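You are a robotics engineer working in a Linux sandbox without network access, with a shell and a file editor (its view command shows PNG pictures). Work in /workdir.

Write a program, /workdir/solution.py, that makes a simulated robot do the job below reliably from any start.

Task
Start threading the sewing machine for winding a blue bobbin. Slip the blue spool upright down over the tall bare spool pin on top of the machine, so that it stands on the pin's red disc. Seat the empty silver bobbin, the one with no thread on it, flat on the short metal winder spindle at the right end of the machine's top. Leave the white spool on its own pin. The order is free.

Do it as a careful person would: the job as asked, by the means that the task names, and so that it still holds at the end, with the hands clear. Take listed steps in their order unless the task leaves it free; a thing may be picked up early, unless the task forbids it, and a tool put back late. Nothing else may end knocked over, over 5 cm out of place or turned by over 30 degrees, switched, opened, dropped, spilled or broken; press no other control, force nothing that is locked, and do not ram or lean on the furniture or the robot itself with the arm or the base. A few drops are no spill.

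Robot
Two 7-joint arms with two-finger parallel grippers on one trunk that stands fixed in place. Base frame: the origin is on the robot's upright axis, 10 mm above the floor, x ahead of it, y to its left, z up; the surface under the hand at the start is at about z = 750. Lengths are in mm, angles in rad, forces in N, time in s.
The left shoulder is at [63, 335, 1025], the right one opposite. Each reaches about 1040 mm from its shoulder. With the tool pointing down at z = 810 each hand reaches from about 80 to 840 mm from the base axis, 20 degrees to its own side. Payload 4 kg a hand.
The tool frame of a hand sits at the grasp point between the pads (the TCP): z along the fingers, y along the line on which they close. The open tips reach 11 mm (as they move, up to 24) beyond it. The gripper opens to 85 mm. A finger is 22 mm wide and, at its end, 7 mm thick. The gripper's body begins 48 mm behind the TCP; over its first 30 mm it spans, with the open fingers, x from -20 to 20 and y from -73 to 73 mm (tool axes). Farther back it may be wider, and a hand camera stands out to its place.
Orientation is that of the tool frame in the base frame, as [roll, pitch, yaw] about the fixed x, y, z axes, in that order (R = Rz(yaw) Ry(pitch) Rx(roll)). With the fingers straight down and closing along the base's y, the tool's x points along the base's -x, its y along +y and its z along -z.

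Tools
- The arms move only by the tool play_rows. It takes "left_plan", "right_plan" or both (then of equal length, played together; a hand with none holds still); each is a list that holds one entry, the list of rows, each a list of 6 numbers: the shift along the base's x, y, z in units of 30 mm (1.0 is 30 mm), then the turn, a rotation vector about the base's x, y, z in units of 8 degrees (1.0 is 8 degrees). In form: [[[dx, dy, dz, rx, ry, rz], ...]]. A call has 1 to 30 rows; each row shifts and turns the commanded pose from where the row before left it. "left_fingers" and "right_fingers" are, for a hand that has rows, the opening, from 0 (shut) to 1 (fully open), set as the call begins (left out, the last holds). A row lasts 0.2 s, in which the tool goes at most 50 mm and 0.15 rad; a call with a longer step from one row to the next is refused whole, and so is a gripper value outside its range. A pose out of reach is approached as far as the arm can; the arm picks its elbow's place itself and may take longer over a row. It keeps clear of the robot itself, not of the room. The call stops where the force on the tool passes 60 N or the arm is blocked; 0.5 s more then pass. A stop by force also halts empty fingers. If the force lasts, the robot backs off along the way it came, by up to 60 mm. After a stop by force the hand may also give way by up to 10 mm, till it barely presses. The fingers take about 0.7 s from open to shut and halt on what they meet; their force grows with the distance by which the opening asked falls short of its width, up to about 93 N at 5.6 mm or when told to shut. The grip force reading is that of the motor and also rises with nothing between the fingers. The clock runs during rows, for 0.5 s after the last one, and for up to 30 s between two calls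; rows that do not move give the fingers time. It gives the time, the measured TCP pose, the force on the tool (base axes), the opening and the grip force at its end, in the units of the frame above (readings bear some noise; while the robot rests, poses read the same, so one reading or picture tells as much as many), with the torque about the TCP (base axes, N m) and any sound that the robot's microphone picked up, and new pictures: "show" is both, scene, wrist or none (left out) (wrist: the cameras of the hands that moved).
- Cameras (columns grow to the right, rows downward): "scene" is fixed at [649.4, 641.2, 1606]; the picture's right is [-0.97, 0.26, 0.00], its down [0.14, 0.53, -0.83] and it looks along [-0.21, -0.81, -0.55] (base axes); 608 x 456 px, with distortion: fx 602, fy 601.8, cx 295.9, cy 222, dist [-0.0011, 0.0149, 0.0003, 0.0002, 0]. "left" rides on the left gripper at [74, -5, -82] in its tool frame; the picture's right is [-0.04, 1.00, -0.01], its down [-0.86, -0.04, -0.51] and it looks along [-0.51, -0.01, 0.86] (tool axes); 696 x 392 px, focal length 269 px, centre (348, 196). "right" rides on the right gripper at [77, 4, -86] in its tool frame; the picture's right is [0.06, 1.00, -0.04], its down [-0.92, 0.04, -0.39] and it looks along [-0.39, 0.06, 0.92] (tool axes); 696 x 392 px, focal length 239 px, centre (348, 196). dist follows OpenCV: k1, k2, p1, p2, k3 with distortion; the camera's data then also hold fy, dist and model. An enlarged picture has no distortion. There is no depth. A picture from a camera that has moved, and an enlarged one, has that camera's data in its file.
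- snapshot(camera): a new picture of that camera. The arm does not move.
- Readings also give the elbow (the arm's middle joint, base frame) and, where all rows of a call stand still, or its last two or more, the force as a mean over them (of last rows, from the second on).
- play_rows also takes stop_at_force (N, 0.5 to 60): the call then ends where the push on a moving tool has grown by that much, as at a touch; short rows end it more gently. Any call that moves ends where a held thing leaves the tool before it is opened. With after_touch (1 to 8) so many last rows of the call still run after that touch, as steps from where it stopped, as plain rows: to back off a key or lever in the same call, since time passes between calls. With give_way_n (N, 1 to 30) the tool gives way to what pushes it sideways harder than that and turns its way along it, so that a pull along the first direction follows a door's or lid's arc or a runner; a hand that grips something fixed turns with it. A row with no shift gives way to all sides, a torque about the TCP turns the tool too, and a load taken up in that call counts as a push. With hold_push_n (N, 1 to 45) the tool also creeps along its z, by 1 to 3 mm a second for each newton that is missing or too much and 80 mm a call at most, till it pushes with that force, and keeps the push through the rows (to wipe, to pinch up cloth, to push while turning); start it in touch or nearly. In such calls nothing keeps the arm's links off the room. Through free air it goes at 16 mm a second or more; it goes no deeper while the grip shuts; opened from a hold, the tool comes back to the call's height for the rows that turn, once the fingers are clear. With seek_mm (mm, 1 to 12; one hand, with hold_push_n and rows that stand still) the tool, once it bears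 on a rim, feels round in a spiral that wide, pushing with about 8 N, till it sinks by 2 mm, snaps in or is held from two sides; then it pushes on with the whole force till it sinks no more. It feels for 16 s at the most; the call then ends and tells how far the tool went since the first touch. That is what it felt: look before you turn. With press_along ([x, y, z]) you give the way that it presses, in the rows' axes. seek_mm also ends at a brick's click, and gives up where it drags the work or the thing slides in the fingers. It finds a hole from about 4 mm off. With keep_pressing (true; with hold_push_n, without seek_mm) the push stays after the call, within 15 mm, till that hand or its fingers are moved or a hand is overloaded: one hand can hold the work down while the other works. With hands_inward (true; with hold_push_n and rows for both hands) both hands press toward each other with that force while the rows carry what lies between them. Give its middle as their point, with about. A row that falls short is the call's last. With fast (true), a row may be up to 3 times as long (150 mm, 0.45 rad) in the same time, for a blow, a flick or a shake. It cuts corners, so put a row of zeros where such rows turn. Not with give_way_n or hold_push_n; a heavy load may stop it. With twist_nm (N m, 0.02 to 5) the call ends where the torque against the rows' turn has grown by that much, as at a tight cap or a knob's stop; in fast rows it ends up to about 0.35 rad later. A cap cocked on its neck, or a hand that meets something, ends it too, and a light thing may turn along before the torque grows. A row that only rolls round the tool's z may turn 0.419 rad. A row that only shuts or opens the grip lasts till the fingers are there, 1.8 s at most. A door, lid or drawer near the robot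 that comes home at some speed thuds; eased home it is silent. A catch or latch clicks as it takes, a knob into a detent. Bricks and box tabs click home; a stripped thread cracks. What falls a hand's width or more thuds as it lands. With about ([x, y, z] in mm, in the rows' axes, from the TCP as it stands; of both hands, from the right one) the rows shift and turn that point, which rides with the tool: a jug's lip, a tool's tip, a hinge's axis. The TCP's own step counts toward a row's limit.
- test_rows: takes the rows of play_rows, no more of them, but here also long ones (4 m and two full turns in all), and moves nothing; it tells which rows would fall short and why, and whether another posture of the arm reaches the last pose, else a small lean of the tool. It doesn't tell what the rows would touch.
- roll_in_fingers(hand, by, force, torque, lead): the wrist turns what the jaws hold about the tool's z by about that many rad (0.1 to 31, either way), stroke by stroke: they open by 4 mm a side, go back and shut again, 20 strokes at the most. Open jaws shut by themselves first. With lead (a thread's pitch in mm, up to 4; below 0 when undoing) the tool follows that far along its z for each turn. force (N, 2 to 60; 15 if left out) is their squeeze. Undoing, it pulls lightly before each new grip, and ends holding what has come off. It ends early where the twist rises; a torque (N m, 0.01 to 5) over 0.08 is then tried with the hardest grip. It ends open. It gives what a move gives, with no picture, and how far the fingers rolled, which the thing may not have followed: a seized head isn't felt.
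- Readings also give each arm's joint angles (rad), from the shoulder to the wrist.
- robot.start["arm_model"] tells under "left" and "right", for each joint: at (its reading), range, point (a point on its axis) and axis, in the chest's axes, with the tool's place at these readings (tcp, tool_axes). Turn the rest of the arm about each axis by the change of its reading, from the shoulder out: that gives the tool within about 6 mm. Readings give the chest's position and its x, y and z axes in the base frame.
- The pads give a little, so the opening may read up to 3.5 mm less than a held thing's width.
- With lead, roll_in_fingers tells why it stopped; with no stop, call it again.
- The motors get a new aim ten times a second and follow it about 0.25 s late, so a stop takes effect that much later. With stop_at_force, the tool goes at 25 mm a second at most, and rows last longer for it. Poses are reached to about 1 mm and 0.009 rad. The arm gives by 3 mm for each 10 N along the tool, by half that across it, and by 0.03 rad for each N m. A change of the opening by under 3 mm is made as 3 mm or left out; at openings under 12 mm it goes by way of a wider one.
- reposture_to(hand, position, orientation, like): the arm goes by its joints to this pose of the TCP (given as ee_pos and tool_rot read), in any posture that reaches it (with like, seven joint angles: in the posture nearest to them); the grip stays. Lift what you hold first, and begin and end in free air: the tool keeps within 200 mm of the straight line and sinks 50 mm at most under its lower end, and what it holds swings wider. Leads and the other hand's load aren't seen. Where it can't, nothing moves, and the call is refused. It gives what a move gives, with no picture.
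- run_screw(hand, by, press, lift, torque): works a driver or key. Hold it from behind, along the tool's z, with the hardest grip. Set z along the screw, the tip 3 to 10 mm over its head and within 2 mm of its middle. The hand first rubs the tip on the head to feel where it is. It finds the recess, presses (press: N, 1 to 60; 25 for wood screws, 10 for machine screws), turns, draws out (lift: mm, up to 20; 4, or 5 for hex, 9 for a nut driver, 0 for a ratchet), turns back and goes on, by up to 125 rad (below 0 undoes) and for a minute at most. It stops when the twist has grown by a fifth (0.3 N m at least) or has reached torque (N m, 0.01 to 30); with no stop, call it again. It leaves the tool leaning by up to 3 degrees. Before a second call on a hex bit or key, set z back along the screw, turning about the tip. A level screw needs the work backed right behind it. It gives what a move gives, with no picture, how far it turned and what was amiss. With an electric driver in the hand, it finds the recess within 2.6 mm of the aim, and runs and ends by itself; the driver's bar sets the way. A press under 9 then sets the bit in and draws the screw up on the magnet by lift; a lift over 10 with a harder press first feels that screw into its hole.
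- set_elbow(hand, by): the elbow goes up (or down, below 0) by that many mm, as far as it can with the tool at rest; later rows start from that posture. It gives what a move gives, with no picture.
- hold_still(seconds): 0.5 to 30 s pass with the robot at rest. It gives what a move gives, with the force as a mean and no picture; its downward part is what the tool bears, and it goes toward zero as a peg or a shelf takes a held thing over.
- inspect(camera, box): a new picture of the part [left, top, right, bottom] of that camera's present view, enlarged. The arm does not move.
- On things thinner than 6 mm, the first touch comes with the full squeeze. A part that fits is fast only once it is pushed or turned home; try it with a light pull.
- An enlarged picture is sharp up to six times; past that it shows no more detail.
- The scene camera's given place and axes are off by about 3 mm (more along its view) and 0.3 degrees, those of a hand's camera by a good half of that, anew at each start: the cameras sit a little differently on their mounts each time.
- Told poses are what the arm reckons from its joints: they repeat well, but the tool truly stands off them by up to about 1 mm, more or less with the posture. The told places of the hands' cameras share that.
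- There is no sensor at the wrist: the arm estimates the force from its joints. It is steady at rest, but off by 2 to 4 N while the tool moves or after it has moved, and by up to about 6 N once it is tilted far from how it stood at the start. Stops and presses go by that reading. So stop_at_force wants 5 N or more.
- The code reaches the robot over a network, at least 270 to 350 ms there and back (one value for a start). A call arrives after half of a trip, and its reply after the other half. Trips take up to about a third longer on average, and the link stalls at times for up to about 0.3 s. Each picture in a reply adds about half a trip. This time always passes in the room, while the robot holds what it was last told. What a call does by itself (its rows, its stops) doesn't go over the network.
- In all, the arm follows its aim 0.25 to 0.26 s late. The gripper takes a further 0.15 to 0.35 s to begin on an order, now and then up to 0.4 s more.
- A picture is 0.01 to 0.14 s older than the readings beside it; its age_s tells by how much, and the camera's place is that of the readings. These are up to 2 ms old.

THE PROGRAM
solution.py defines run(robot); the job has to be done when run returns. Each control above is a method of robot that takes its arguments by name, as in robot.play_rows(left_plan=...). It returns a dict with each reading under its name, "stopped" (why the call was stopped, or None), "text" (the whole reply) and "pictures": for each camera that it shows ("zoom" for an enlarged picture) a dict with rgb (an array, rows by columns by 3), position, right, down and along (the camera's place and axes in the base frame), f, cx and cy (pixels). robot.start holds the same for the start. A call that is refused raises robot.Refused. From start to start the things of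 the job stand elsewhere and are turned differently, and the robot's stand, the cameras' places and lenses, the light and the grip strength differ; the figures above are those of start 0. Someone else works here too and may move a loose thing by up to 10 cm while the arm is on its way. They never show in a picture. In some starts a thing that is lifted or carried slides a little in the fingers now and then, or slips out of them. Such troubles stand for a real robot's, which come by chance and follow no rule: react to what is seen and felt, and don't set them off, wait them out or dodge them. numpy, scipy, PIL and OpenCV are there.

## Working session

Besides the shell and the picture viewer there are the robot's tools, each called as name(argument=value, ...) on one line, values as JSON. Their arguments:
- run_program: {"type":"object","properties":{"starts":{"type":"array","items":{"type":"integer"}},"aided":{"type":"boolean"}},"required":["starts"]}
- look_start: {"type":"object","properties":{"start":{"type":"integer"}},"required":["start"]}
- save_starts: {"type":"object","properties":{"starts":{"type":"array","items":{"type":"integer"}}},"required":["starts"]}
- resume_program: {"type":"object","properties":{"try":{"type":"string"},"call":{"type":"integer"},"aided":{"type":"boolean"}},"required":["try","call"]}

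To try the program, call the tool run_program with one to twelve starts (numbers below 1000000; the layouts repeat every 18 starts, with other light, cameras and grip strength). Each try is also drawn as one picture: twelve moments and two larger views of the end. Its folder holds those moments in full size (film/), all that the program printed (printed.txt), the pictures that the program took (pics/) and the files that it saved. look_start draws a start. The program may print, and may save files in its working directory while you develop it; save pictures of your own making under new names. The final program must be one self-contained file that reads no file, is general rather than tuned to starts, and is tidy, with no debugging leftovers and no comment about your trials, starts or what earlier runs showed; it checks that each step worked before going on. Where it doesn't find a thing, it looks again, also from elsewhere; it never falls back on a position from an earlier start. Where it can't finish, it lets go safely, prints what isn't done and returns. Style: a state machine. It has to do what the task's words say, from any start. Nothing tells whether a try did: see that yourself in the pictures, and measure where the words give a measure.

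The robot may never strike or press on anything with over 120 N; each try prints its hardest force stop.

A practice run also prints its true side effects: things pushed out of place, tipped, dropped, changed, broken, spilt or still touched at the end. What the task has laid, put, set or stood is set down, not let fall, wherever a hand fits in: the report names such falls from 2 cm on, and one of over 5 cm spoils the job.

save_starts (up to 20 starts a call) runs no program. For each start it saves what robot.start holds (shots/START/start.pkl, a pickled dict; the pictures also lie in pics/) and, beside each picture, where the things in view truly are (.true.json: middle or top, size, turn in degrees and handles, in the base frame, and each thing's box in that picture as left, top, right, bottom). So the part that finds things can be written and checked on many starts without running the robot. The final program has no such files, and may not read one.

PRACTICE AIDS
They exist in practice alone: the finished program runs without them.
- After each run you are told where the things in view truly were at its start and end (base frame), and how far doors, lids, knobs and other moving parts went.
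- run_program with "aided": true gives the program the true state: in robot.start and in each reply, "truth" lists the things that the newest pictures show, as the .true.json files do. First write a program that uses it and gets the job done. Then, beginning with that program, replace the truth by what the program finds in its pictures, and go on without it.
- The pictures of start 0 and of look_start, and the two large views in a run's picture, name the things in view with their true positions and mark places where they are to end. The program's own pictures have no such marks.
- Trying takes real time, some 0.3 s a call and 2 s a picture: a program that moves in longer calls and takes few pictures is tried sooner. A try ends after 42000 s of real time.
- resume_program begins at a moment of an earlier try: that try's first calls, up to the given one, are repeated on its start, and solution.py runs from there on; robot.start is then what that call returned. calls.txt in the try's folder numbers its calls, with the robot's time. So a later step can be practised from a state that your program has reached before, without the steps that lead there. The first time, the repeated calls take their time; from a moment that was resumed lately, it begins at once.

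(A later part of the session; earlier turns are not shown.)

run_program(starts=[10,11,18,19,20,21,22,23])

```text
start 10: the program ran to its end; ended at 201 s after 126 calls; force stops 0; side effects: none; picture: runs/017_start10/film.png
truly, at the start (base frame, mm): thread spool middle [436.0, -12.0, 793.0], turned -86.0 degrees; right spool pin top [684.0, 88.0, 1061.0], turned -86.0 degrees; empty bobbin middle [337.0, -46.0, 775.0], turned -164.0 degrees; bobbin winder top [655.0, 20.0, 1063.0], turned -86.0 degrees; thread tension dial middle [610.0, 217.0, 1032.0], turned to -0.0 degrees (shut -90.0, open 90.0); take-up lever middle [630.0, 272.0, 1055.0], slid to 0.0 (shut -1.0, open 51.0); speed slider middle [616.0, 154.0, 1004.0], slid to 20.0 (shut 0.0, open 40.0); bobbin winder spindle middle [655.0, 20.0, 1064.0], turned to 0.0 degrees (shut 0.0, open 360.0); thread spool middle [681.0, 134.0, 1085.0], turned -86.0 degrees; bobbin winder switch middle [653.0, 48.0, 1067.0], slid to 0.0 (shut 0.0, open 10.0); spool thread middle [670.0, 226.0, 1048.0]; handwheel middle [672.0, -30.0, 1004.0], turned to 0.0 degrees (shut 0.0, open 360.0); stitch pattern dial middle [596.0, 35.0, 954.0], turned to -60.0 degrees (shut -60.0, open 60.0)
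truly, at the end (base frame, mm): thread spool middle [685.0, 87.0, 1085.0], turned -139.0 degrees; right spool pin top [684.0, 88.0, 1061.0], turned -86.0 degrees; empty bobbin middle [655.0, 19.0, 1069.0], turned -171.0 degrees; bobbin winder top [655.0, 20.0, 1063.0], turned -86.0 degrees; bobbin winder spindle middle [655.0, 20.0, 1064.0], turned to 2.2 degrees (shut 0.0, open 360.0); bobbin winder switch middle [653.0, 48.0, 1067.0], slid to 0.0 (shut 0.0, open 10.0); handwheel middle [672.0, -30.0, 1004.0], turned to 0.0 degrees (shut 0.0, open 360.0); stitch pattern dial middle [596.0, 35.0, 954.0], turned to -60.0 degrees (shut -60.0, open 60.0); thread spool middle [681.0, 134.0, 1085.0], turned -86.0 degrees; stitch length dial middle [596.0, 35.0, 890.0], turned to -50.0 degrees (shut -100.0, open 100.0); speed slider middle [616.0, 154.0, 1004.0], slid to 20.0 (shut 0.0, open 40.0); sewing machine power switch middle [640.0, -24.0, 854.0], slid to 10.0 (shut 0.0, open 10.0); thread tension dial middle [610.0, 217.0, 1032.0], turned to -0.0 degrees (shut -90.0, open 90.0); take-up lever middle [630.0, 272.0, 1055.0], slid to 0.0 (shut -1.0, open 51.0); sewing machine middle [661.0, 161.0, 942.0], turned -86.0 degrees; spool thread middle [670.0, 226.0, 1048.0]
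truly, parts that move: thread tension dial turns from -90 (shut) to 90 (open) degrees: -0 at the start, -0 to -0 on the way, -0 at the end; take-up lever slides from -1 (shut) to 51 (open) mm: 0 at the start, 0 to 0 on the way, 0 at the end; speed slider slides from 0 (shut) to 40 (open) mm: 20 at the start, 20 to 20 on the way, 20 at the end; bobbin winder spindle turns from 0 (shut) to 360 (open) degrees: 0 at the start, -0.4 to 2.2 on the way, 2.2 at the end; bobbin winder switch slides from 0 (shut) to 10 (open) mm: 0 at the start, 0 to 0 on the way, 0 at the end; handwheel turns from 0 (shut) to 360 (open) degrees: 0 at the start, 0 to 0 on the way, 0 at the end; stitch pattern dial turns from -60 (shut) to 60 (open) degrees: -60 at the start, -60 to -60 on the way, -60 at the end; stitch length dial turns from -100 (shut) to 100 (open) degrees: -50 at the start, -50 to -50 on the way, -50 at the end
The blue spool is seated.
The empty bobbin is seated.

start 11: the program ran to its end; ended at 232 s after 146 calls; force stops 0; side effects: none; picture: runs/017_start11/film.png
truly, at the start (base frame, mm): thread spool middle [450.0, -13.0, 782.0], turned -90.0 degrees; right spool pin top [704.0, 73.0, 1049.0], turned -90.0 degrees; empty bobbin middle [474.0, -85.0, 763.0], turned 44.0 degrees; bobbin winder top [670.0, 7.0, 1052.0], turned -90.0 degrees; thread tension dial middle [637.0, 206.0, 1021.0], turned to -0.0 degrees (shut -90.0, open 90.0); bobbin winder switch middle [670.0, 35.0, 1056.0], slid to 0.0 (shut 0.0, open 10.0); speed slider middle [639.0, 143.0, 993.0], slid to 20.0 (shut 0.0, open 40.0); bobbin winder spindle middle [670.0, 7.0, 1053.0], turned to 0.0 degrees (shut 0.0, open 360.0); thread spool middle [704.0, 119.0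, 1073.0], turned -90.0 degrees; take-up lever middle [660.0, 260.0, 1043.0], slid to 0.0 (shut -1.0, open 51.0); spool thread middle [704.0, 222.0, 1048.0]; stitch pattern dial middle [613.0, 25.0, 943.0], turned to -60.0 degrees (shut -60.0, open 60.0)
truly, at the end (base frame, mm): thread spool middle [704.0, 74.0, 1073.0], turned -132.0 degrees; right spool pin top [704.0, 73.0, 1049.0], turned -90.0 degrees; empty bobbin middle [670.0, 7.0, 1057.0], turned 9.0 degrees; bobbin winder top [670.0, 7.0, 1052.0], turned -90.0 degrees; bobbin winder spindle middle [670.0, 7.0, 1053.0], turned to -7.2 degrees (shut 0.0, open 360.0); bobbin winder switch middle [670.0, 35.0, 1056.0], slid to 0.0 (shut 0.0, open 10.0); handwheel middle [684.0, -44.0, 993.0], turned to 0.0 degrees (shut 0.0, open 360.0); stitch pattern dial middle [613.0, 25.0, 943.0], turned to -60.0 degrees (shut -60.0, open 60.0); thread spool middle [704.0, 119.0, 1073.0], turned -90.0 degrees; stitch length dial middle [613.0, 25.0, 879.0], turned to -50.0 degrees (shut -100.0, open 100.0); speed slider middle [639.0, 143.0, 993.0], slid to 20.0 (shut 0.0, open 40.0); sewing machine power switch middle [653.0, -36.0, 843.0], slid to 10.0 (shut 0.0, open 10.0); thread tension dial middle [637.0, 206.0, 1021.0], turned to -0.0 degrees (shut -90.0, open 90.0); sewing machine middle [684.0, 147.0, 931.0], turned -90.0 degrees; take-up lever middle [660.0, 260.0, 1043.0], slid to 0.0 (shut -1.0, open 51.0); spool thread middle [704.0, 222.0, 1048.0]
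truly, parts that move: thread tension dial turns from -90 (shut) to 90 (open) degrees: -0 at the start, -0 to -0 on the way, -0 at the end; bobbin winder switch slides from 0 (shut) to 10 (open) mm: 0 at the start, 0 to 0 on the way, 0 at the end; speed slider slides from 0 (shut) to 40 (open) mm: 20 at the start, 20 to 20 on the way, 20 at the end; bobbin winder spindle turns from 0 (shut) to 360 (open) degrees: 0 at the start, -9 to 1.4 on the way, -7.2 at the end; take-up lever slides from -1 (shut) to 51 (open) mm: 0 at the start, 0 to 0 on the way, 0 at the end; stitch pattern dial turns from -60 (shut) to 60 (open) degrees: -60 at the start, -60 to -60 on the way, -60 at the end; handwheel turns from 0 (shut) to 360 (open) degrees: 0 at the start, 0 to 0 on the way, 0 at the end; stitch length dial turns from -100 (shut) to 100 (open) degrees: -50 at the start, -50 to -50 on the way, -50 at the end
approach: the blue spool is no longer where it was seen
The blue spool is seated.
The empty bobbin is seated.

start 18: the program ran to its end; ended at 208 s after 127 calls; force stops 0; side effects: none; picture: runs/017_start18/film.png
truly, at the start (base frame, mm): thread spool middle [433.0, -71.0, 774.0], turned -89.0 degrees; right spool pin top [686.0, 15.0, 1042.0], turned -89.0 degrees; empty bobbin middle [333.0, -164.0, 756.0], turned -82.0 degrees; bobbin winder top [653.0, -51.0, 1044.0], turned -89.0 degrees; thread tension dial middle [619.0, 149.0, 1013.0], turned to -0.0 degrees (shut -90.0, open 90.0); take-up lever middle [642.0, 203.0, 1036.0], slid to 0.0 (shut -1.0, open 51.0); speed slider middle [621.0, 86.0, 985.0], slid to 20.0 (shut 0.0, open 40.0); spool thread middle [661.0, 154.0, 1028.0]; thread spool middle [686.0, 61.0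, 1066.0], turned -89.0 degrees; bobbin winder switch middle [653.0, -23.0, 1049.0], slid to 0.0 (shut 0.0, open 10.0); bobbin winder spindle middle [653.0, -51.0, 1046.0], turned to 0.0 degrees (shut 0.0, open 360.0); stitch pattern dial middle [596.0, -33.0, 935.0], turned to -60.0 degrees (shut -60.0, open 60.0); handwheel middle [667.0, -102.0, 985.0], turned to 0.0 degrees (shut 0.0, open 360.0)
truly, at the end (base frame, mm): thread spool middle [687.0, 15.0, 1066.0], turned -136.0 degrees; right spool pin top [686.0, 15.0, 1042.0], turned -89.0 degrees; empty bobbin middle [653.0, -51.0, 1050.0], turned -121.0 degrees; bobbin winder top [653.0, -51.0, 1044.0], turned -89.0 degrees; bobbin winder spindle middle [653.0, -51.0, 1046.0], turned to -0.1 degrees (shut 0.0, open 360.0); bobbin winder switch middle [653.0, -23.0, 1049.0], slid to 0.0 (shut 0.0, open 10.0); handwheel middle [667.0, -102.0, 985.0], turned to 0.0 degrees (shut 0.0, open 360.0); stitch pattern dial middle [596.0, -33.0, 935.0], turned to -60.0 degrees (shut -60.0, open 60.0); thread spool middle [686.0, 61.0, 1066.0], turned -89.0 degrees; stitch length dial middle [596.0, -33.0, 871.0], turned to -50.0 degrees (shut -100.0, open 100.0); speed slider middle [621.0, 86.0, 985.0], slid to 20.0 (shut 0.0, open 40.0); sewing machine power switch middle [636.0, -94.0, 835.0], slid to 10.0 (shut 0.0, open 10.0); thread tension dial middle [619.0, 149.0, 1013.0], turned to -0.0 degrees (shut -90.0, open 90.0); spool thread middle [661.0, 154.0, 1028.0]; sewing machine middle [666.0, 90.0, 923.0], turned -89.0 degrees; take-up lever middle [642.0, 203.0, 1036.0], slid to 0.0 (shut -1.0, open 51.0)
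truly, parts that move: thread tension dial turns from -90 (shut) to 90 (open) degrees: -0 at the start, -0 to -0 on the way, -0 at the end; take-up lever slides from -1 (shut) to 51 (open) mm: 0 at the start, 0 to 0 on the way, 0 at the end; speed slider slides from 0 (shut) to 40 (open) mm: 20 at the start, 20 to 20 on the way, 20 at the end; bobbin winder switch slides from 0 (shut) to 10 (open) mm: 0 at the start, 0 to 0 on the way, 0 at the end; bobbin winder spindle turns from 0 (shut) to 360 (open) degrees: 0 at the start, -0.5 to 0 on the way, -0.1 at the end; stitch pattern dial turns from -60 (shut) to 60 (open) degrees: -60 at the start, -60 to -60 on the way, -60 at the end; handwheel turns from 0 (shut) to 360 (open) degrees: 0 at the start, 0 to 0 on the way, 0 at the end; stitch length dial turns from -100 (shut) to 100 (open) degrees: -50 at the start, -50 to -50 on the way, -50 at the end
The blue spool is seated.
The empty bobbin is seated.

start 19: the program ran to its end; ended at 512 s after 326 calls; force stops 0; side effects: none; picture: runs/017_start19/film.png
truly, at the start (base frame, mm): thread spool middle [455.0, 48.0, 781.0], turned -86.0 degrees; right spool pin top [702.0, 150.0, 1049.0], turned -86.0 degrees; empty bobbin middle [384.0, 18.0, 763.0], turned 9.0 degrees; bobbin winder top [673.0, 82.0, 1051.0], turned -86.0 degrees; thread tension dial middle [627.0, 279.0, 1020.0], turned to -0.0 degrees (shut -90.0, open 90.0); bobbin winder spindle middle [673.0, 82.0, 1053.0], turned to 0.0 degrees (shut 0.0, open 360.0); spool thread middle [655.0, 195.0, 1034.0]; bobbin winder switch middle [671.0, 110.0, 1056.0], slid to 0.0 (shut 0.0, open 10.0); speed slider middle [633.0, 217.0, 992.0], slid to 20.0 (shut 0.0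, open 40.0); take-up lever middle [646.0, 335.0, 1043.0], slid to 0.0 (shut -1.0, open 51.0); thread spool middle [699.0, 196.0, 1073.0], turned -86.0 degrees; handwheel middle [691.0, 32.0, 992.0], turned to 0.0 degrees (shut 0.0, open 360.0); stitch pattern dial middle [615.0, 97.0, 942.0], turned to -60.0 degrees (shut -60.0, open 60.0)
truly, at the end (base frame, mm): thread spool middle [702.0, 151.0, 1073.0], turned -145.0 degrees; right spool pin top [702.0, 150.0, 1049.0], turned -86.0 degrees; empty bobbin middle [387.0, 17.0, 763.0], turned 6.0 degrees; bobbin winder top [673.0, 82.0, 1051.0], turned -86.0 degrees; bobbin winder spindle middle [673.0, 82.0, 1053.0], turned to -0.0 degrees (shut 0.0, open 360.0); bobbin winder switch middle [671.0, 110.0, 1056.0], slid to 0.0 (shut 0.0, open 10.0); handwheel middle [691.0, 32.0, 992.0], turned to 0.0 degrees (shut 0.0, open 360.0); stitch pattern dial middle [615.0, 97.0, 942.0], turned to -60.0 degrees (shut -60.0, open 60.0); spool thread middle [655.0, 195.0, 1034.0]; stitch length dial middle [615.0, 97.0, 878.0], turned to -50.0 degrees (shut -100.0, open 100.0); thread spool middle [699.0, 196.0, 1073.0], turned -86.0 degrees; speed slider middle [633.0, 217.0, 992.0], slid to 20.0 (shut 0.0, open 40.0); sewing machine power switch middle [659.0, 38.0, 842.0], slid to 10.0 (shut 0.0, open 10.0); thread tension dial middle [627.0, 279.0, 1020.0], turned to -0.0 degrees (shut -90.0, open 90.0); take-up lever middle [646.0, 335.0, 1043.0], slid to 0.0 (shut -1.0, open 51.0); sewing machine middle [678.0, 224.0, 930.0], turned -86.0 degrees
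truly, parts that move: thread tension dial turns from -90 (shut) to 90 (open) degrees: -0 at the start, -0 to -0 on the way, -0 at the end; bobbin winder spindle turns from 0 (shut) to 360 (open) degrees: 0 at the start, 0 to 0 on the way, -0 at the end; bobbin winder switch slides from 0 (shut) to 10 (open) mm: 0 at the start, 0 to 0 on the way, 0 at the end; speed slider slides from 0 (shut) to 40 (open) mm: 20 at the start, 20 to 20 on the way, 20 at the end; take-up lever slides from -1 (shut) to 51 (open) mm: 0 at the start, 0 to 0 on the way, 0 at the end; handwheel turns from 0 (shut) to 360 (open) degrees: 0 at the start, 0 to 0 on the way, 0 at the end; stitch pattern dial turns from -60 (shut) to 60 (open) degrees: -60 at the start, -60 to -60 on the way, -60 at the end; start-stop button slides from 0 (shut) to 2 (open) mm: -0 at the start, -0 to -0 on the way, -0 at the end
grasp: the fingers did not touch down at the expected height
carry: the arm cannot get there
carry: the arm cannot get there
carry: the arm cannot get there
carry: the arm cannot get there
carry: the arm cannot get there
carry: the arm cannot get there
carry: the arm cannot get there
carry: the arm cannot get there
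carry: the arm cannot get there
carry: the arm cannot get there
carry: the arm cannot get there
carry: the arm cannot get there
The blue spool is seated.
NOT DONE: the empty bobbin is not seated.

start 20: the program ran to its end; ended at 385 s after 231 calls; force stops 0; side effects: none; picture: runs/017_start20/film.png
truly, at the start (base frame, mm): thread spool middle [425.0, -103.0, 787.0], turned -96.0 degrees; right spool pin top [686.0, -44.0, 1054.0], turned -96.0 degrees; empty bobbin middle [422.0, -310.0, 768.0], turned 60.0 degrees; bobbin winder top [646.0, -106.0, 1057.0], turned -96.0 degrees; take-up lever middle [662.0, 147.0, 1048.0], slid to 0.0 (shut -1.0, open 51.0); thread tension dial middle [633.0, 96.0, 1026.0], turned to -0.0 degrees (shut -90.0, open 90.0); acrylic extension table middle [619.0, 187.0, 805.0], turned -96.0 degrees; tweezers middle [560.0, 471.0, 765.0], turned -57.0 degrees; bobbin door middle [638.0, 156.0, 824.0], turned to -0.0 degrees (shut 0.0, open 95.0)
truly, at the end (base frame, mm): thread spool middle [685.0, -44.0, 1078.0], turned -157.0 degrees; right spool pin top [686.0, -44.0, 1054.0], turned -96.0 degrees; empty bobbin middle [646.0, -106.0, 1062.0], turned -45.0 degrees; bobbin winder top [646.0, -106.0, 1057.0], turned -96.0 degrees; bobbin winder spindle middle [646.0, -106.0, 1058.0], turned to 1.6 degrees (shut 0.0, open 360.0); bobbin winder switch middle [648.0, -79.0, 1061.0], slid to 0.0 (shut 0.0, open 10.0); handwheel middle [655.0, -158.0, 998.0], turned to 0.0 degrees (shut 0.0, open 360.0); stitch pattern dial middle [591.0, -82.0, 948.0], turned to -60.0 degrees (shut -60.0, open 60.0); thread spool middle [690.0, 2.0, 1078.0], turned -96.0 degrees; stitch length dial middle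 [591.0, -82.0, 884.0], turned to -50.0 degrees (shut -100.0, open 100.0); speed slider middle [629.0, 33.0, 998.0], slid to 20.0 (shut 0.0, open 40.0); sewing machine power switch middle [625.0, -148.0, 848.0], slid to 10.0 (shut 0.0, open 10.0); thread tension dial middle [633.0, 96.0, 1026.0], turned to -0.0 degrees (shut -90.0, open 90.0); sewing machine middle [674.0, 32.0, 936.0], turned -96.0 degrees; take-up lever middle [662.0, 147.0, 1048.0], slid to 0.0 (shut -1.0, open 51.0); start-stop button middle [642.0, 119.0, 945.0], slid to -0.0 (shut 0.0, open 2.0)
truly, parts that move: take-up lever slides from -1 (shut) to 51 (open) mm: 0 at the start, 0 to 0 on the way, 0 at the end; thread tension dial turns from -90 (shut) to 90 (open) degrees: -0 at the start, -0 to -0 on the way, -0 at the end; bobbin door turns from 0 (shut) to 95 (open) degrees: -0 at the start, -0 to -0 on the way, -0 at the end; bobbin winder switch slides from 0 (shut) to 10 (open) mm: 0 at the start, 0 to 0 on the way, 0 at the end; bobbin winder spindle turns from 0 (shut) to 360 (open) degrees: 0 at the start, 0 to 1.6 on the way, 1.6 at the end; handwheel turns from 0 (shut) to 360 (open) degrees: 0 at the start, 0 to 0 on the way, 0 at the end; stitch pattern dial turns from -60 (shut) to 60 (open) degrees: -60 at the start, -60 to -60 on the way, -60 at the end; stitch length dial turns from -100 (shut) to 100 (open) degrees: -50 at the start, -50 to -50 on the way, -50 at the end
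align: stopped in row 5 (right hand): the held thing left the tool; the commanded pose is now the measured one
verify: the blue spool is not seen on its seat
The blue spool is seated.
The empty bobbin is seated.

start 21: the program ran to its end; ended at 216 s after 132 calls; force stops 0; side effects: none; picture: runs/017_start21/film.png
truly, at the start (base frame, mm): thread spool middle [495.0, -23.0, 783.0], turned -94.0 degrees; right spool pin top [754.0, 44.0, 1051.0], turned -94.0 degrees; empty bobbin middle [330.0, -97.0, 765.0], turned 179.0 degrees; bobbin winder top [715.0, -20.0, 1053.0], turned -94.0 degrees; thread tension dial middle [697.0, 182.0, 1022.0], turned to -0.0 degrees (shut -90.0, open 90.0); bobbin winder switch middle [717.0, 8.0, 1057.0], slid to 0.0 (shut 0.0, open 10.0); speed slider middle [695.0, 119.0, 994.0], slid to 20.0 (shut 0.0, open 40.0); bobbin winder spindle middle [715.0, -20.0, 1054.0], turned to 0.0 degrees (shut 0.0, open 360.0); thread spool middle [757.0, 90.0, 1075.0], turned -94.0 degrees; spool thread middle [738.0, 181.0, 1038.0]; stitch pattern dial middle [660.0, 3.0, 944.0], turned to -60.0 degrees (shut -60.0, open 60.0)
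truly, at the end (base frame, mm): thread spool middle [754.0, 44.0, 1075.0], turned -136.0 degrees; right spool pin top [754.0, 44.0, 1051.0], turned -94.0 degrees; empty bobbin middle [716.0, -19.0, 1059.0], turned 152.0 degrees; bobbin winder top [715.0, -20.0, 1053.0], turned -94.0 degrees; bobbin winder spindle middle [715.0, -20.0, 1054.0], turned to 10.3 degrees (shut 0.0, open 360.0); bobbin winder switch middle [717.0, 8.0, 1057.0], slid to 0.0 (shut 0.0, open 10.0); handwheel middle [726.0, -72.0, 994.0], turned to 0.0 degrees (shut 0.0, open 360.0); stitch pattern dial middle [660.0, 3.0, 944.0], turned to -60.0 degrees (shut -60.0, open 60.0); thread spool middle [757.0, 90.0, 1075.0], turned -94.0 degrees; stitch length dial middle [660.0, 3.0, 880.0], turned to -50.0 degrees (shut -100.0, open 100.0); speed slider middle [695.0, 119.0, 994.0], slid to 20.0 (shut 0.0, open 40.0); sewing machine power switch middle [696.0, -62.0, 844.0], slid to 10.0 (shut 0.0, open 10.0); thread tension dial middle [697.0, 182.0, 1022.0], turned to -0.0 degrees (shut -90.0, open 90.0); spool thread middle [738.0, 181.0, 1038.0]; sewing machine middle [740.0, 119.0, 932.0], turned -94.0 degrees
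truly, parts that move: thread tension dial turns from -90 (shut) to 90 (open) degrees: -0 at the start, -0 to -0 on the way, -0 at the end; bobbin winder switch slides from 0 (shut) to 10 (open) mm: 0 at the start, 0 to 0 on the way, 0 at the end; speed slider slides from 0 (shut) to 40 (open) mm: 20 at the start, 20 to 20 on the way, 20 at the end; bobbin winder spindle turns from 0 (shut) to 360 (open) degrees: 0 at the start, 0 to 10.6 on the way, 10.3 at the end; stitch pattern dial turns from -60 (shut) to 60 (open) degrees: -60 at the start, -60 to -60 on the way, -60 at the end; handwheel turns from 0 (shut) to 360 (open) degrees: 0 at the start, 0 to 0 on the way, 0 at the end; stitch length dial turns from -100 (shut) to 100 (open) degrees: -50 at the start, -50 to -50 on the way, -50 at the end; take-up lever slides from -1 (shut) to 51 (open) mm: 0 at the start, 0 to 0 on the way, 0 at the end
The blue spool is seated.
The empty bobbin is seated.

start 22: the program ran to its end; ended at 243 s after 149 calls; force stops 0; side effects: none; picture: runs/017_start22/film.png
truly, at the start (base frame, mm): thread spool middle [423.0, -65.0, 786.0], turned -89.0 degrees; right spool pin top [675.0, 24.0, 1054.0], turned -89.0 degrees; empty bobbin middle [414.0, -194.0, 768.0], turned -171.0 degrees; bobbin winder top [643.0, -43.0, 1056.0], turned -89.0 degrees; thread tension dial middle [607.0, 157.0, 1025.0], turned to -0.0 degrees (shut -90.0, open 90.0); take-up lever middle [629.0, 211.0, 1047.0], slid to 0.0 (shut -1.0, open 51.0); speed slider middle [610.0, 94.0, 997.0], slid to 20.0 (shut 0.0, open 40.0); thread spool middle [675.0, 70.0, 1078.0], turned -89.0 degrees; bobbin winder switch middle [642.0, -15.0, 1060.0], slid to 0.0 (shut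 0.0, open 10.0); bobbin winder spindle middle [643.0, -43.0, 1057.0], turned to 0.0 degrees (shut 0.0, open 360.0); stitch pattern dial middle [585.0, -25.0, 947.0], turned to -60.0 degrees (shut -60.0, open 60.0); handwheel middle [657.0, -93.0, 997.0], turned to 0.0 degrees (shut 0.0, open 360.0)
truly, at the end (base frame, mm): thread spool middle [675.0, 23.0, 1078.0], turned -143.0 degrees; right spool pin top [675.0, 24.0, 1054.0], turned -89.0 degrees; empty bobbin middle [642.0, -43.0, 1062.0], turned 164.0 degrees; bobbin winder top [643.0, -43.0, 1056.0], turned -89.0 degrees; bobbin winder spindle middle [643.0, -43.0, 1057.0], turned to -0.5 degrees (shut 0.0, open 360.0); bobbin winder switch middle [642.0, -15.0, 1060.0], slid to 0.0 (shut 0.0, open 10.0); handwheel middle [657.0, -93.0, 997.0], turned to 0.0 degrees (shut 0.0, open 360.0); stitch pattern dial middle [585.0, -25.0, 947.0], turned to -60.0 degrees (shut -60.0, open 60.0); thread spool middle [675.0, 70.0, 1078.0], turned -89.0 degrees; stitch length dial middle [585.0, -25.0, 883.0], turned to -50.0 degrees (shut -100.0, open 100.0); speed slider middle [610.0, 94.0, 997.0], slid to 20.0 (shut 0.0, open 40.0); sewing machine power switch middle [626.0, -86.0, 847.0], slid to 10.0 (shut 0.0, open 10.0); thread tension dial middle [607.0, 157.0, 1025.0], turned to -0.0 degrees (shut -90.0, open 90.0); sewing machine middle [655.0, 98.0, 935.0], turned -89.0 degrees; take-up lever middle [629.0, 211.0, 1047.0], slid to 0.0 (shut -1.0, open 51.0)
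truly, parts that move: thread tension dial turns from -90 (shut) to 90 (open) degrees: -0 at the start, -0 to -0 on the way, -0 at the end; take-up lever slides from -1 (shut) to 51 (open) mm: 0 at the start, 0 to 0 on the way, 0 at the end; speed slider slides from 0 (shut) to 40 (open) mm: 20 at the start, 20 to 20 on the way, 20 at the end; bobbin winder switch slides from 0 (shut) to 10 (open) mm: 0 at the start, 0 to 0 on the way, 0 at the end; bobbin winder spindle turns from 0 (shut) to 360 (open) degrees: 0 at the start, -0.5 to 0.3 on the way, -0.5 at the end; stitch pattern dial turns from -60 (shut) to 60 (open) degrees: -60 at the start, -60 to -60 on the way, -60 at the end; handwheel turns from 0 (shut) to 360 (open) degrees: 0 at the start, 0 to 0 on the way, 0 at the end; stitch length dial turns from -100 (shut) to 100 (open) degrees: -50 at the start, -50 to -50 on the way, -50 at the end
approach: the blue spool is no longer where it was seen
The blue spool is seated.
The empty bobbin is seated.

start 23: the program ran to its end; ended at 205 s after 127 calls; force stops 0; side effects: none; picture: runs/017_start23/film.png
truly, at the start (base frame, mm): thread spool middle [482.0, -21.0, 781.0], turned -84.0 degrees; right spool pin top [726.0, 90.0, 1048.0], turned -84.0 degrees; empty bobbin middle [437.0, -72.0, 762.0], turned -127.0 degrees; bobbin winder top [699.0, 20.0, 1051.0], turned -84.0 degrees; thread tension dial middle [646.0, 216.0, 1020.0], turned to -0.0 degrees (shut -90.0, open 90.0); speed slider middle [654.0, 153.0, 992.0], slid to 20.0 (shut 0.0, open 40.0); bobbin winder switch middle [696.0, 48.0, 1055.0], slid to 0.0 (shut 0.0, open 10.0); thread spool middle [721.0, 135.0, 1072.0], turned -84.0 degrees; bobbin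 winder spindle middle [699.0, 20.0, 1052.0], turned to 0.0 degrees (shut 0.0, open 360.0); stitch pattern dial middle [640.0, 33.0, 942.0], turned to -60.0 degrees (shut -60.0, open 60.0)
truly, at the end (base frame, mm): thread spool middle [725.0, 90.0, 1072.0], turned -127.0 degrees; right spool pin top [726.0, 90.0, 1048.0], turned -84.0 degrees; empty bobbin middle [699.0, 21.0, 1056.0], turned -160.0 degrees; bobbin winder top [699.0, 20.0, 1051.0], turned -84.0 degrees; bobbin winder spindle middle [699.0, 20.0, 1052.0], turned to 0.1 degrees (shut 0.0, open 360.0); bobbin winder switch middle [696.0, 48.0, 1055.0], slid to 0.0 (shut 0.0, open 10.0); handwheel middle [718.0, -29.0, 992.0], turned to 0.0 degrees (shut 0.0, open 360.0); stitch pattern dial middle [640.0, 33.0, 942.0], turned to -60.0 degrees (shut -60.0, open 60.0); thread spool middle [721.0, 135.0, 1072.0], turned -84.0 degrees; stitch length dial middle [640.0, 33.0, 878.0], turned to -50.0 degrees (shut -100.0, open 100.0); speed slider middle [654.0, 153.0, 992.0], slid to 20.0 (shut 0.0, open 40.0); sewing machine power switch middle [687.0, -24.0, 842.0], slid to 10.0 (shut 0.0, open 10.0); thread tension dial middle [646.0, 216.0, 1020.0], turned to -0.0 degrees (shut -90.0, open 90.0); spool thread middle [682.0, 212.0, 1041.0]; sewing machine middle [699.0, 162.0, 930.0], turned -84.0 degrees
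truly, parts that move: thread tension dial turns from -90 (shut) to 90 (open) degrees: -0 at the start, -0 to -0 on the way, -0 at the end; speed slider slides from 0 (shut) to 40 (open) mm: 20 at the start, 20 to 20 on the way, 20 at the end; bobbin winder switch slides from 0 (shut) to 10 (open) mm: 0 at the start, 0 to 0 on the way, 0 at the end; bobbin winder spindle turns from 0 (shut) to 360 (open) degrees: 0 at the start, 0 to 0.7 on the way, 0.1 at the end; stitch pattern dial turns from -60 (shut) to 60 (open) degrees: -60 at the start, -60 to -60 on the way, -60 at the end; handwheel turns from 0 (shut) to 360 (open) degrees: 0 at the start, 0 to 0 on the way, 0 at the end; stitch length dial turns from -100 (shut) to 100 (open) degrees: -50 at the start, -50 to -50 on the way, -50 at the end; sewing machine power switch slides from 0 (shut) to 10 (open) mm: 10 at the start, 10 to 10 on the way, 10 at the end
The blue spool is seated.
The empty bobbin is seated.
```

```bash
cd /workdir; grep -nE "^stance" runs/017_start19/log.txt; n=$(grep -n "STATE FIND empty" runs/017_start19/log.txt | head -1 | cut -d: -f1); sed -n "$n,\$p" runs/017_start19/log.txt | grep -vE "^(  pic|sight|tint)" | head -75 | cut -c1-230
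```

```text
8:stance 40 52 [ 7. 16. 23. 26. 36. 43. 44. 55. 63.]
9:stance 38 75 [11. 27. 43. 25. 43. 61.]
22:stance 40 52 [ 9. 17. 24. 27. 37. 44. 46. 56. 64.]
23:stance 38 75 [14. 30. 45. 28. 46. 63.]
STATE FIND empty bobbin
test every row is in reach
  t 115.1 r [ 425.   -90.9 1144.1] err [ 0.41 -1.05 -0.15] F [0.5, -1.0, -0.2] open 60.5 0.1 q [-0.49  0.29 -0.97  1.46 -0.24  1.33  1.24]   
  t 117.5 r [ 424.9  -90.3 1094.2] err [ 0.31 -0.45 -0.05] F [0.0, -1.0, 0.4] open 85.2 0.1 q [-0.48  0.32 -0.96  1.59 -0.23  1.19  1.28] {'right_fingers': 1.0}  
STATE APPROACH empty bobbin
headings [[0.0, 104.0], [10.0, 94.0], [10.0, 114.0], [20.0, 84.0], [20.0, 124.0], [30.0, 74.0]]
test every row is in reach
  t 120.9 r [ 417.9  -91.2 1094.8] err [ 0.75 -1.44  0.55] F [0.0, -0.3, 0.2] open 85.2 0.1 q [-0.58  0.44 -1.03  1.59 -0.31  1.23  1.52]   
  t 124.4 r [417.9 -90.8 888.6] err [ 0.75 -1.04 -0.65] F [0.3, -0.1, 1.8] open 85.2 0.1 q [-0.45  0.76 -0.89  1.93 -0.18  0.67  1.68]   
edge 0.01 None
headings [[0.0, 104.0], [10.0, 94.0], [10.0, 114.0], [20.0, 84.0], [20.0, 124.0], [30.0, 74.0]]
test every row is in reach
  t 127.6 r [387.9  10.9 888.5] err [ 0.57 -0.81 -0.75] F [0.0, -0.6, 0.2] open 85.2 0.0 q [-0.18  0.74 -0.87  1.93 -0.22  0.51  1.51]   
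  t 130.2 r [387.5  11.  815. ] err [ 0.17 -0.71 -0.95] F [1.2, 0.1, -0.5] open 29.1 0.0 q [-0.14  0.91 -0.81  1.98 -0.16  0.33  1.57] {'right_fingers': 0.3458823529411765}  
top [385.25  19.99 763.51] 0.05 1.02 754.25
  t 132.1 r [387.8  11.6 799.1] err [ 0.7  -1.12 -0.41] F [1.1, -1.2, 0.6] open 29.1 0.1 q [-0.14  0.95 -0.8   1.98 -0.14  0.3   1.58]   
STATE GRASP empty bobbin
  t 134.3 r [387.9  11.8 790.9] err [ 0.8  -0.92 -0.7 ] F [-0.5, -0.3, 0.7] open 29.1 0.1 q [-0.13  0.97 -0.79  1.98 -0.14  0.28  1.58] {'stop_at_force': 6.0}  
  t 138.0 r [388.   11.9 783.2] err [0. 0. 0.] F [0.1, -1.4, 2.5] open 29.1 0.1 q [-0.13  0.99 -0.79  1.98 -0.13  0.26  1.59] {'stop_at_force': 6.0}  ["stopped in row 15 (right hand): the force on the tool changed by as much as wa
touch True 5.6
TROUBLE the fingers did not touch down at the expected height
STATE RECOVER empty bobbin
  t 139.4 r [388.1  12.1 783.2] err [ 1.   -0.62  0.  ] F [0.3, -0.9, 1.9] open 29.1 0.1 q [-0.13  0.99 -0.79  1.98 -0.13  0.26  1.59]   
STATE FIND empty bobbin
test every row is in reach
  t 143.0 r [ 387.6   11.8 1093.9] err [-0.5  -0.3  -0.35] F [-0.2, -0.9, -0.3] open 29.1 0.0 q [-0.3   0.42 -1.01  1.6  -0.3   1.07  1.32]   
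  t 144.6 r [ 423.9  -90.3 1094.3] err [-0.69 -0.45  0.05] F [-0.6, -0.9, -0.5] open 29.1 0.1 q [-0.46  0.31 -0.93  1.59 -0.25  1.19  1.29]   
  t 147.8 r [ 423.9  -89.9 1094.2] err [-0.69 -0.05 -0.05] F [0.3, -1.0, 0.0] open 85.2 0.2 q [-0.46  0.31 -0.92  1.59 -0.24  1.19  1.29] {'right_fingers': 1.0}  
STATE APPROACH empty bobbin
headings [[30.0, 74.0], [30.0, 134.0], [40.0, 64.0], [40.0, 144.0], [50.0, 54.0], [54.0, 154.0]]
test every row is in reach
  t 151.7 r [ 358.3  -91.5 1093.9] err [-0.55 -0.3  -0.35] F [0.5, -0.3, -0.5] open 85.2 0.0 q [-0.78 -0.14 -0.85  2.   -0.82  1.12  1.54]   
  t 155.1 r [358.3 -91.2 888.9] err [-0.55 -0.   -0.35] F [0.9, -0.9, 0.2] open 85.2 0.1 q [-0.57  0.59 -1.08  2.41 -0.89  0.04  1.86]   
edge 0.01 None
headings [[30.0, 74.0], [30.0, 134.0], [40.0, 64.0], [40.0, 144.0], [50.0, 54.0], [57.0, 154.0]]
test every row is in reach
  t 158.3 r [382.8  12.1 889.2] err [-0.77  0.14 -0.05] F [0.1, -0.6, 0.3] open 85.2 0.0 q [-0.1   0.58 -0.86  2.22 -0.97 -0.    1.71]   
  t 160.9 r [383.3  12.8 815.5] err [-0.27  0.84 -0.65] F [-0.8, -0.8, 1.1] open 29.1 0.1 q [-0.15  0.93 -1.01  2.27 -0.81 -0.36  1.72] {'right_fingers': 0.3501167627633797}  
top [385.9   19.8  764.54] 0.13 1.02 754.25
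  t 163.1 r [383.4  12.9 800.6] err [-0.47  0.32  0.06] F [-0.6, 0.4, 0.6] open 29.1 0.2 q [-0.16  1.01 -1.03  2.27 -0.8  -0.43  1.75]   
STATE GRASP empty bobbin
  t 165.3 r [383.7  13.  792.4] err [-0.17  0.42 -0.22] F [0.3, 0.2, 0.8] open 29.1 0.0 q [-0.15  1.04 -1.03  2.27 -0.77 -0.46  1.75] {'stop_at_force': 6.0}  
  t 169.2 r [383.5  12.6 783.5] err [0. 0. 0.] F [0.0, -1.1, 1.5] open 29.4 0.0 q [-0.15  1.07 -1.02  2.27 -0.74 -0.48  1.74] {'stop_at_force': 6.0}  ["stopped in row 16 (right hand): the force on the tool changed by as much as wa
touch True 4.88
  t 170.4 r [383.8  13.  784.5] err [-0.07  0.42 -0.2 ] F [0.4, -0.1, 0.8] open 29.4 0.1 q [-0.15  1.07 -1.02  2.27 -0.74 -0.47  1.74]   
  t 172.5 r [383.9  13.1 784.6] err [ 0.03  0.52 -0.1 ] F [0.3, 0.0, 0.9] open 19.2 18.0 q [-0.15  1.07 -1.02  2.27 -0.74 -0.47  1.74] {'right_fingers': 0.16207123488773995}  
  t 173.5 r [383.9  13.  784.6] err [ 0.03  0.42 -0.1 ] F [0.3, 0.0, 0.9] open 19.2 17.5 q [-0.15  1.07 -1.02  2.27 -0.74 -0.47  1.74]   
STATE CARRY empty bobbin
  t 175.9 r [383.3  12.9 849.5] err [-0.57  0.32 -0.2 ] F [0.0, 0.3, -1.1] open 19.2 17.7 q [-0.16  0.8  -1.01  2.25 -0.99 -0.24  1.82]   
test right hand would fall short: row 2, 3 (row 2: joint 4 at its end (1 is at the shoulder); short by 16.0 mm and 0.0 rad; no clear posture reaches the last pose from here; it does with the tool turned by
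test right hand would fall short: row 5, 6 (row 5: joint 4 at its end (1 is at the shoulder); short by 18.0 mm and 0.017 rad; no clear posture reaches the last pose from here; it does with the tool turned 
TROUBLE the arm cannot get there
STATE RECOVER empty bobbin
  t 178.0 r [383.4  12.9 849.5] err [-0.47  0.32 -0.2 ] F [0.2, 0.4, -1.1] open 19.2 17.7 q [-0.16  0.8  -1.01  2.25 -0.99 -0.24  1.82]   
STATE CARRY empty bobbin
  t 180.2 r [383.4  12.9 914.9] err [0.  0.  0.4] F [1.1, -0.2, -0.7] open 19.2 18.0 q [ 0.02  0.43 -0.66  2.19 -1.06  0.19  1.74]   
test right hand would fall short: row 2, 3 (row 2: joint 4 at its end (1 is at the shoulder); short by 13.0 mm and 0.0 rad; no clear posture reaches the last pose from here; it does with the tool turned by
test right hand would fall short: row 5, 6 (row 5: joint 4 at its end (1 is at the shoulder); short by 14.0 mm and 0.0 rad; no clear posture reaches the last pose from here; it does with the tool turned by
TROUBLE the arm cannot get there
STATE RECOVER empty bobbin
  t 182.2 r [383.4  12.8 914.5] err [ 0.  -0.1  0. ] F [1.0, -0.2, -0.7] open 19.2 17.6 q [ 0.02  0.43 -0.66  2.19 -1.06  0.19  1.74]   
STATE SET_DOWN empty bobbin
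test every row is in reach
  t 183.8 r [384.4  13.5 914.4] err [ 0.32  0.25 -0.1 ] F [-0.1, 0.2, -0.6] open 19.2 17.5 q [ 0.03  0.43 -0.65  2.19 -1.05  0.19  1.73]   
  t 186.2 r [383.7  13.  809.4] err [-0.38 -0.25 -0.2 ] F [-0.5, -0.2, 0.8] open 18.9 17.4 q [-0.17  0.99 -1.05  2.27 -0.83 -0.43  1.77]   
  t 193.0 r [384.3  13.  784.2] err [0. 0. 0.] F [-0.1, -0.8, 0.9] open 18.9 17.8 q [-0.16  1.09 -1.05  2.28 -0.75 -0.51  1.76] {'stop_at_force': 6.0}  ["stopped in row 30 (right hand): the force on the tool changed by as much as 
  t 194.7 r [384.2  13.1 784.2] err [ 0.12 -0.15  0.  ] F [0.0, -0.5, 0.4] open 26.4 0.1 q [-0.16  1.09 -1.05  2.28 -0.75 -0.51  1.76] {'right_fingers': 0.3150124113583282}  
  t 195.7 r [384.2  13.1 784.2] err [ 0.12 -0.15  0.  ] F [-0.1, -0.5, 0.4] open 26.4 0.0 q [-0.16  1.09 -1.05  2.28 -0.75 -0.51  1.76]   
  t 198.1 r [384.4  13.1 834.1] err [ 0.32 -0.15 -0.1 ] F [0.7, -0.8, 0.2] open 26.4 0.0 q [-0.17  0.89 -1.04  2.26 -0.91 -0.34  1.79]   
STATE FIND empty bobbin
test every row is in reach
  t 201.4 r [ 384.5   12.4 1094.9] err [ 0.42 -0.85  0.65] F [-0.3, -0.6, 0.1] open 26.4 0.1 q [ 0.2   0.06 -0.35  1.86 -0.58  0.8   1.08]   
  t 203.2 r [ 424.8  -90.6 1094.5] err [ 0.21 -0.75  0.25] F [-0.6, -0.1, -0.5] open 26.4 0.0 q [ 0.02  0.2  -0.26  1.61 -0.47  1.26  1.5 ]   
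  t 206.2 r [ 424.8  -90.2 1094.4] err [ 0.21 -0.35  0.15] F [-0.6, 0.0, -0.4] open 85.2 0.1 q [ 0.02  0.2  -0.26  1.61 -0.47  1.26  1.5 ] {'right_fingers': 1.0}  
STATE APPROACH empty bobbin
```

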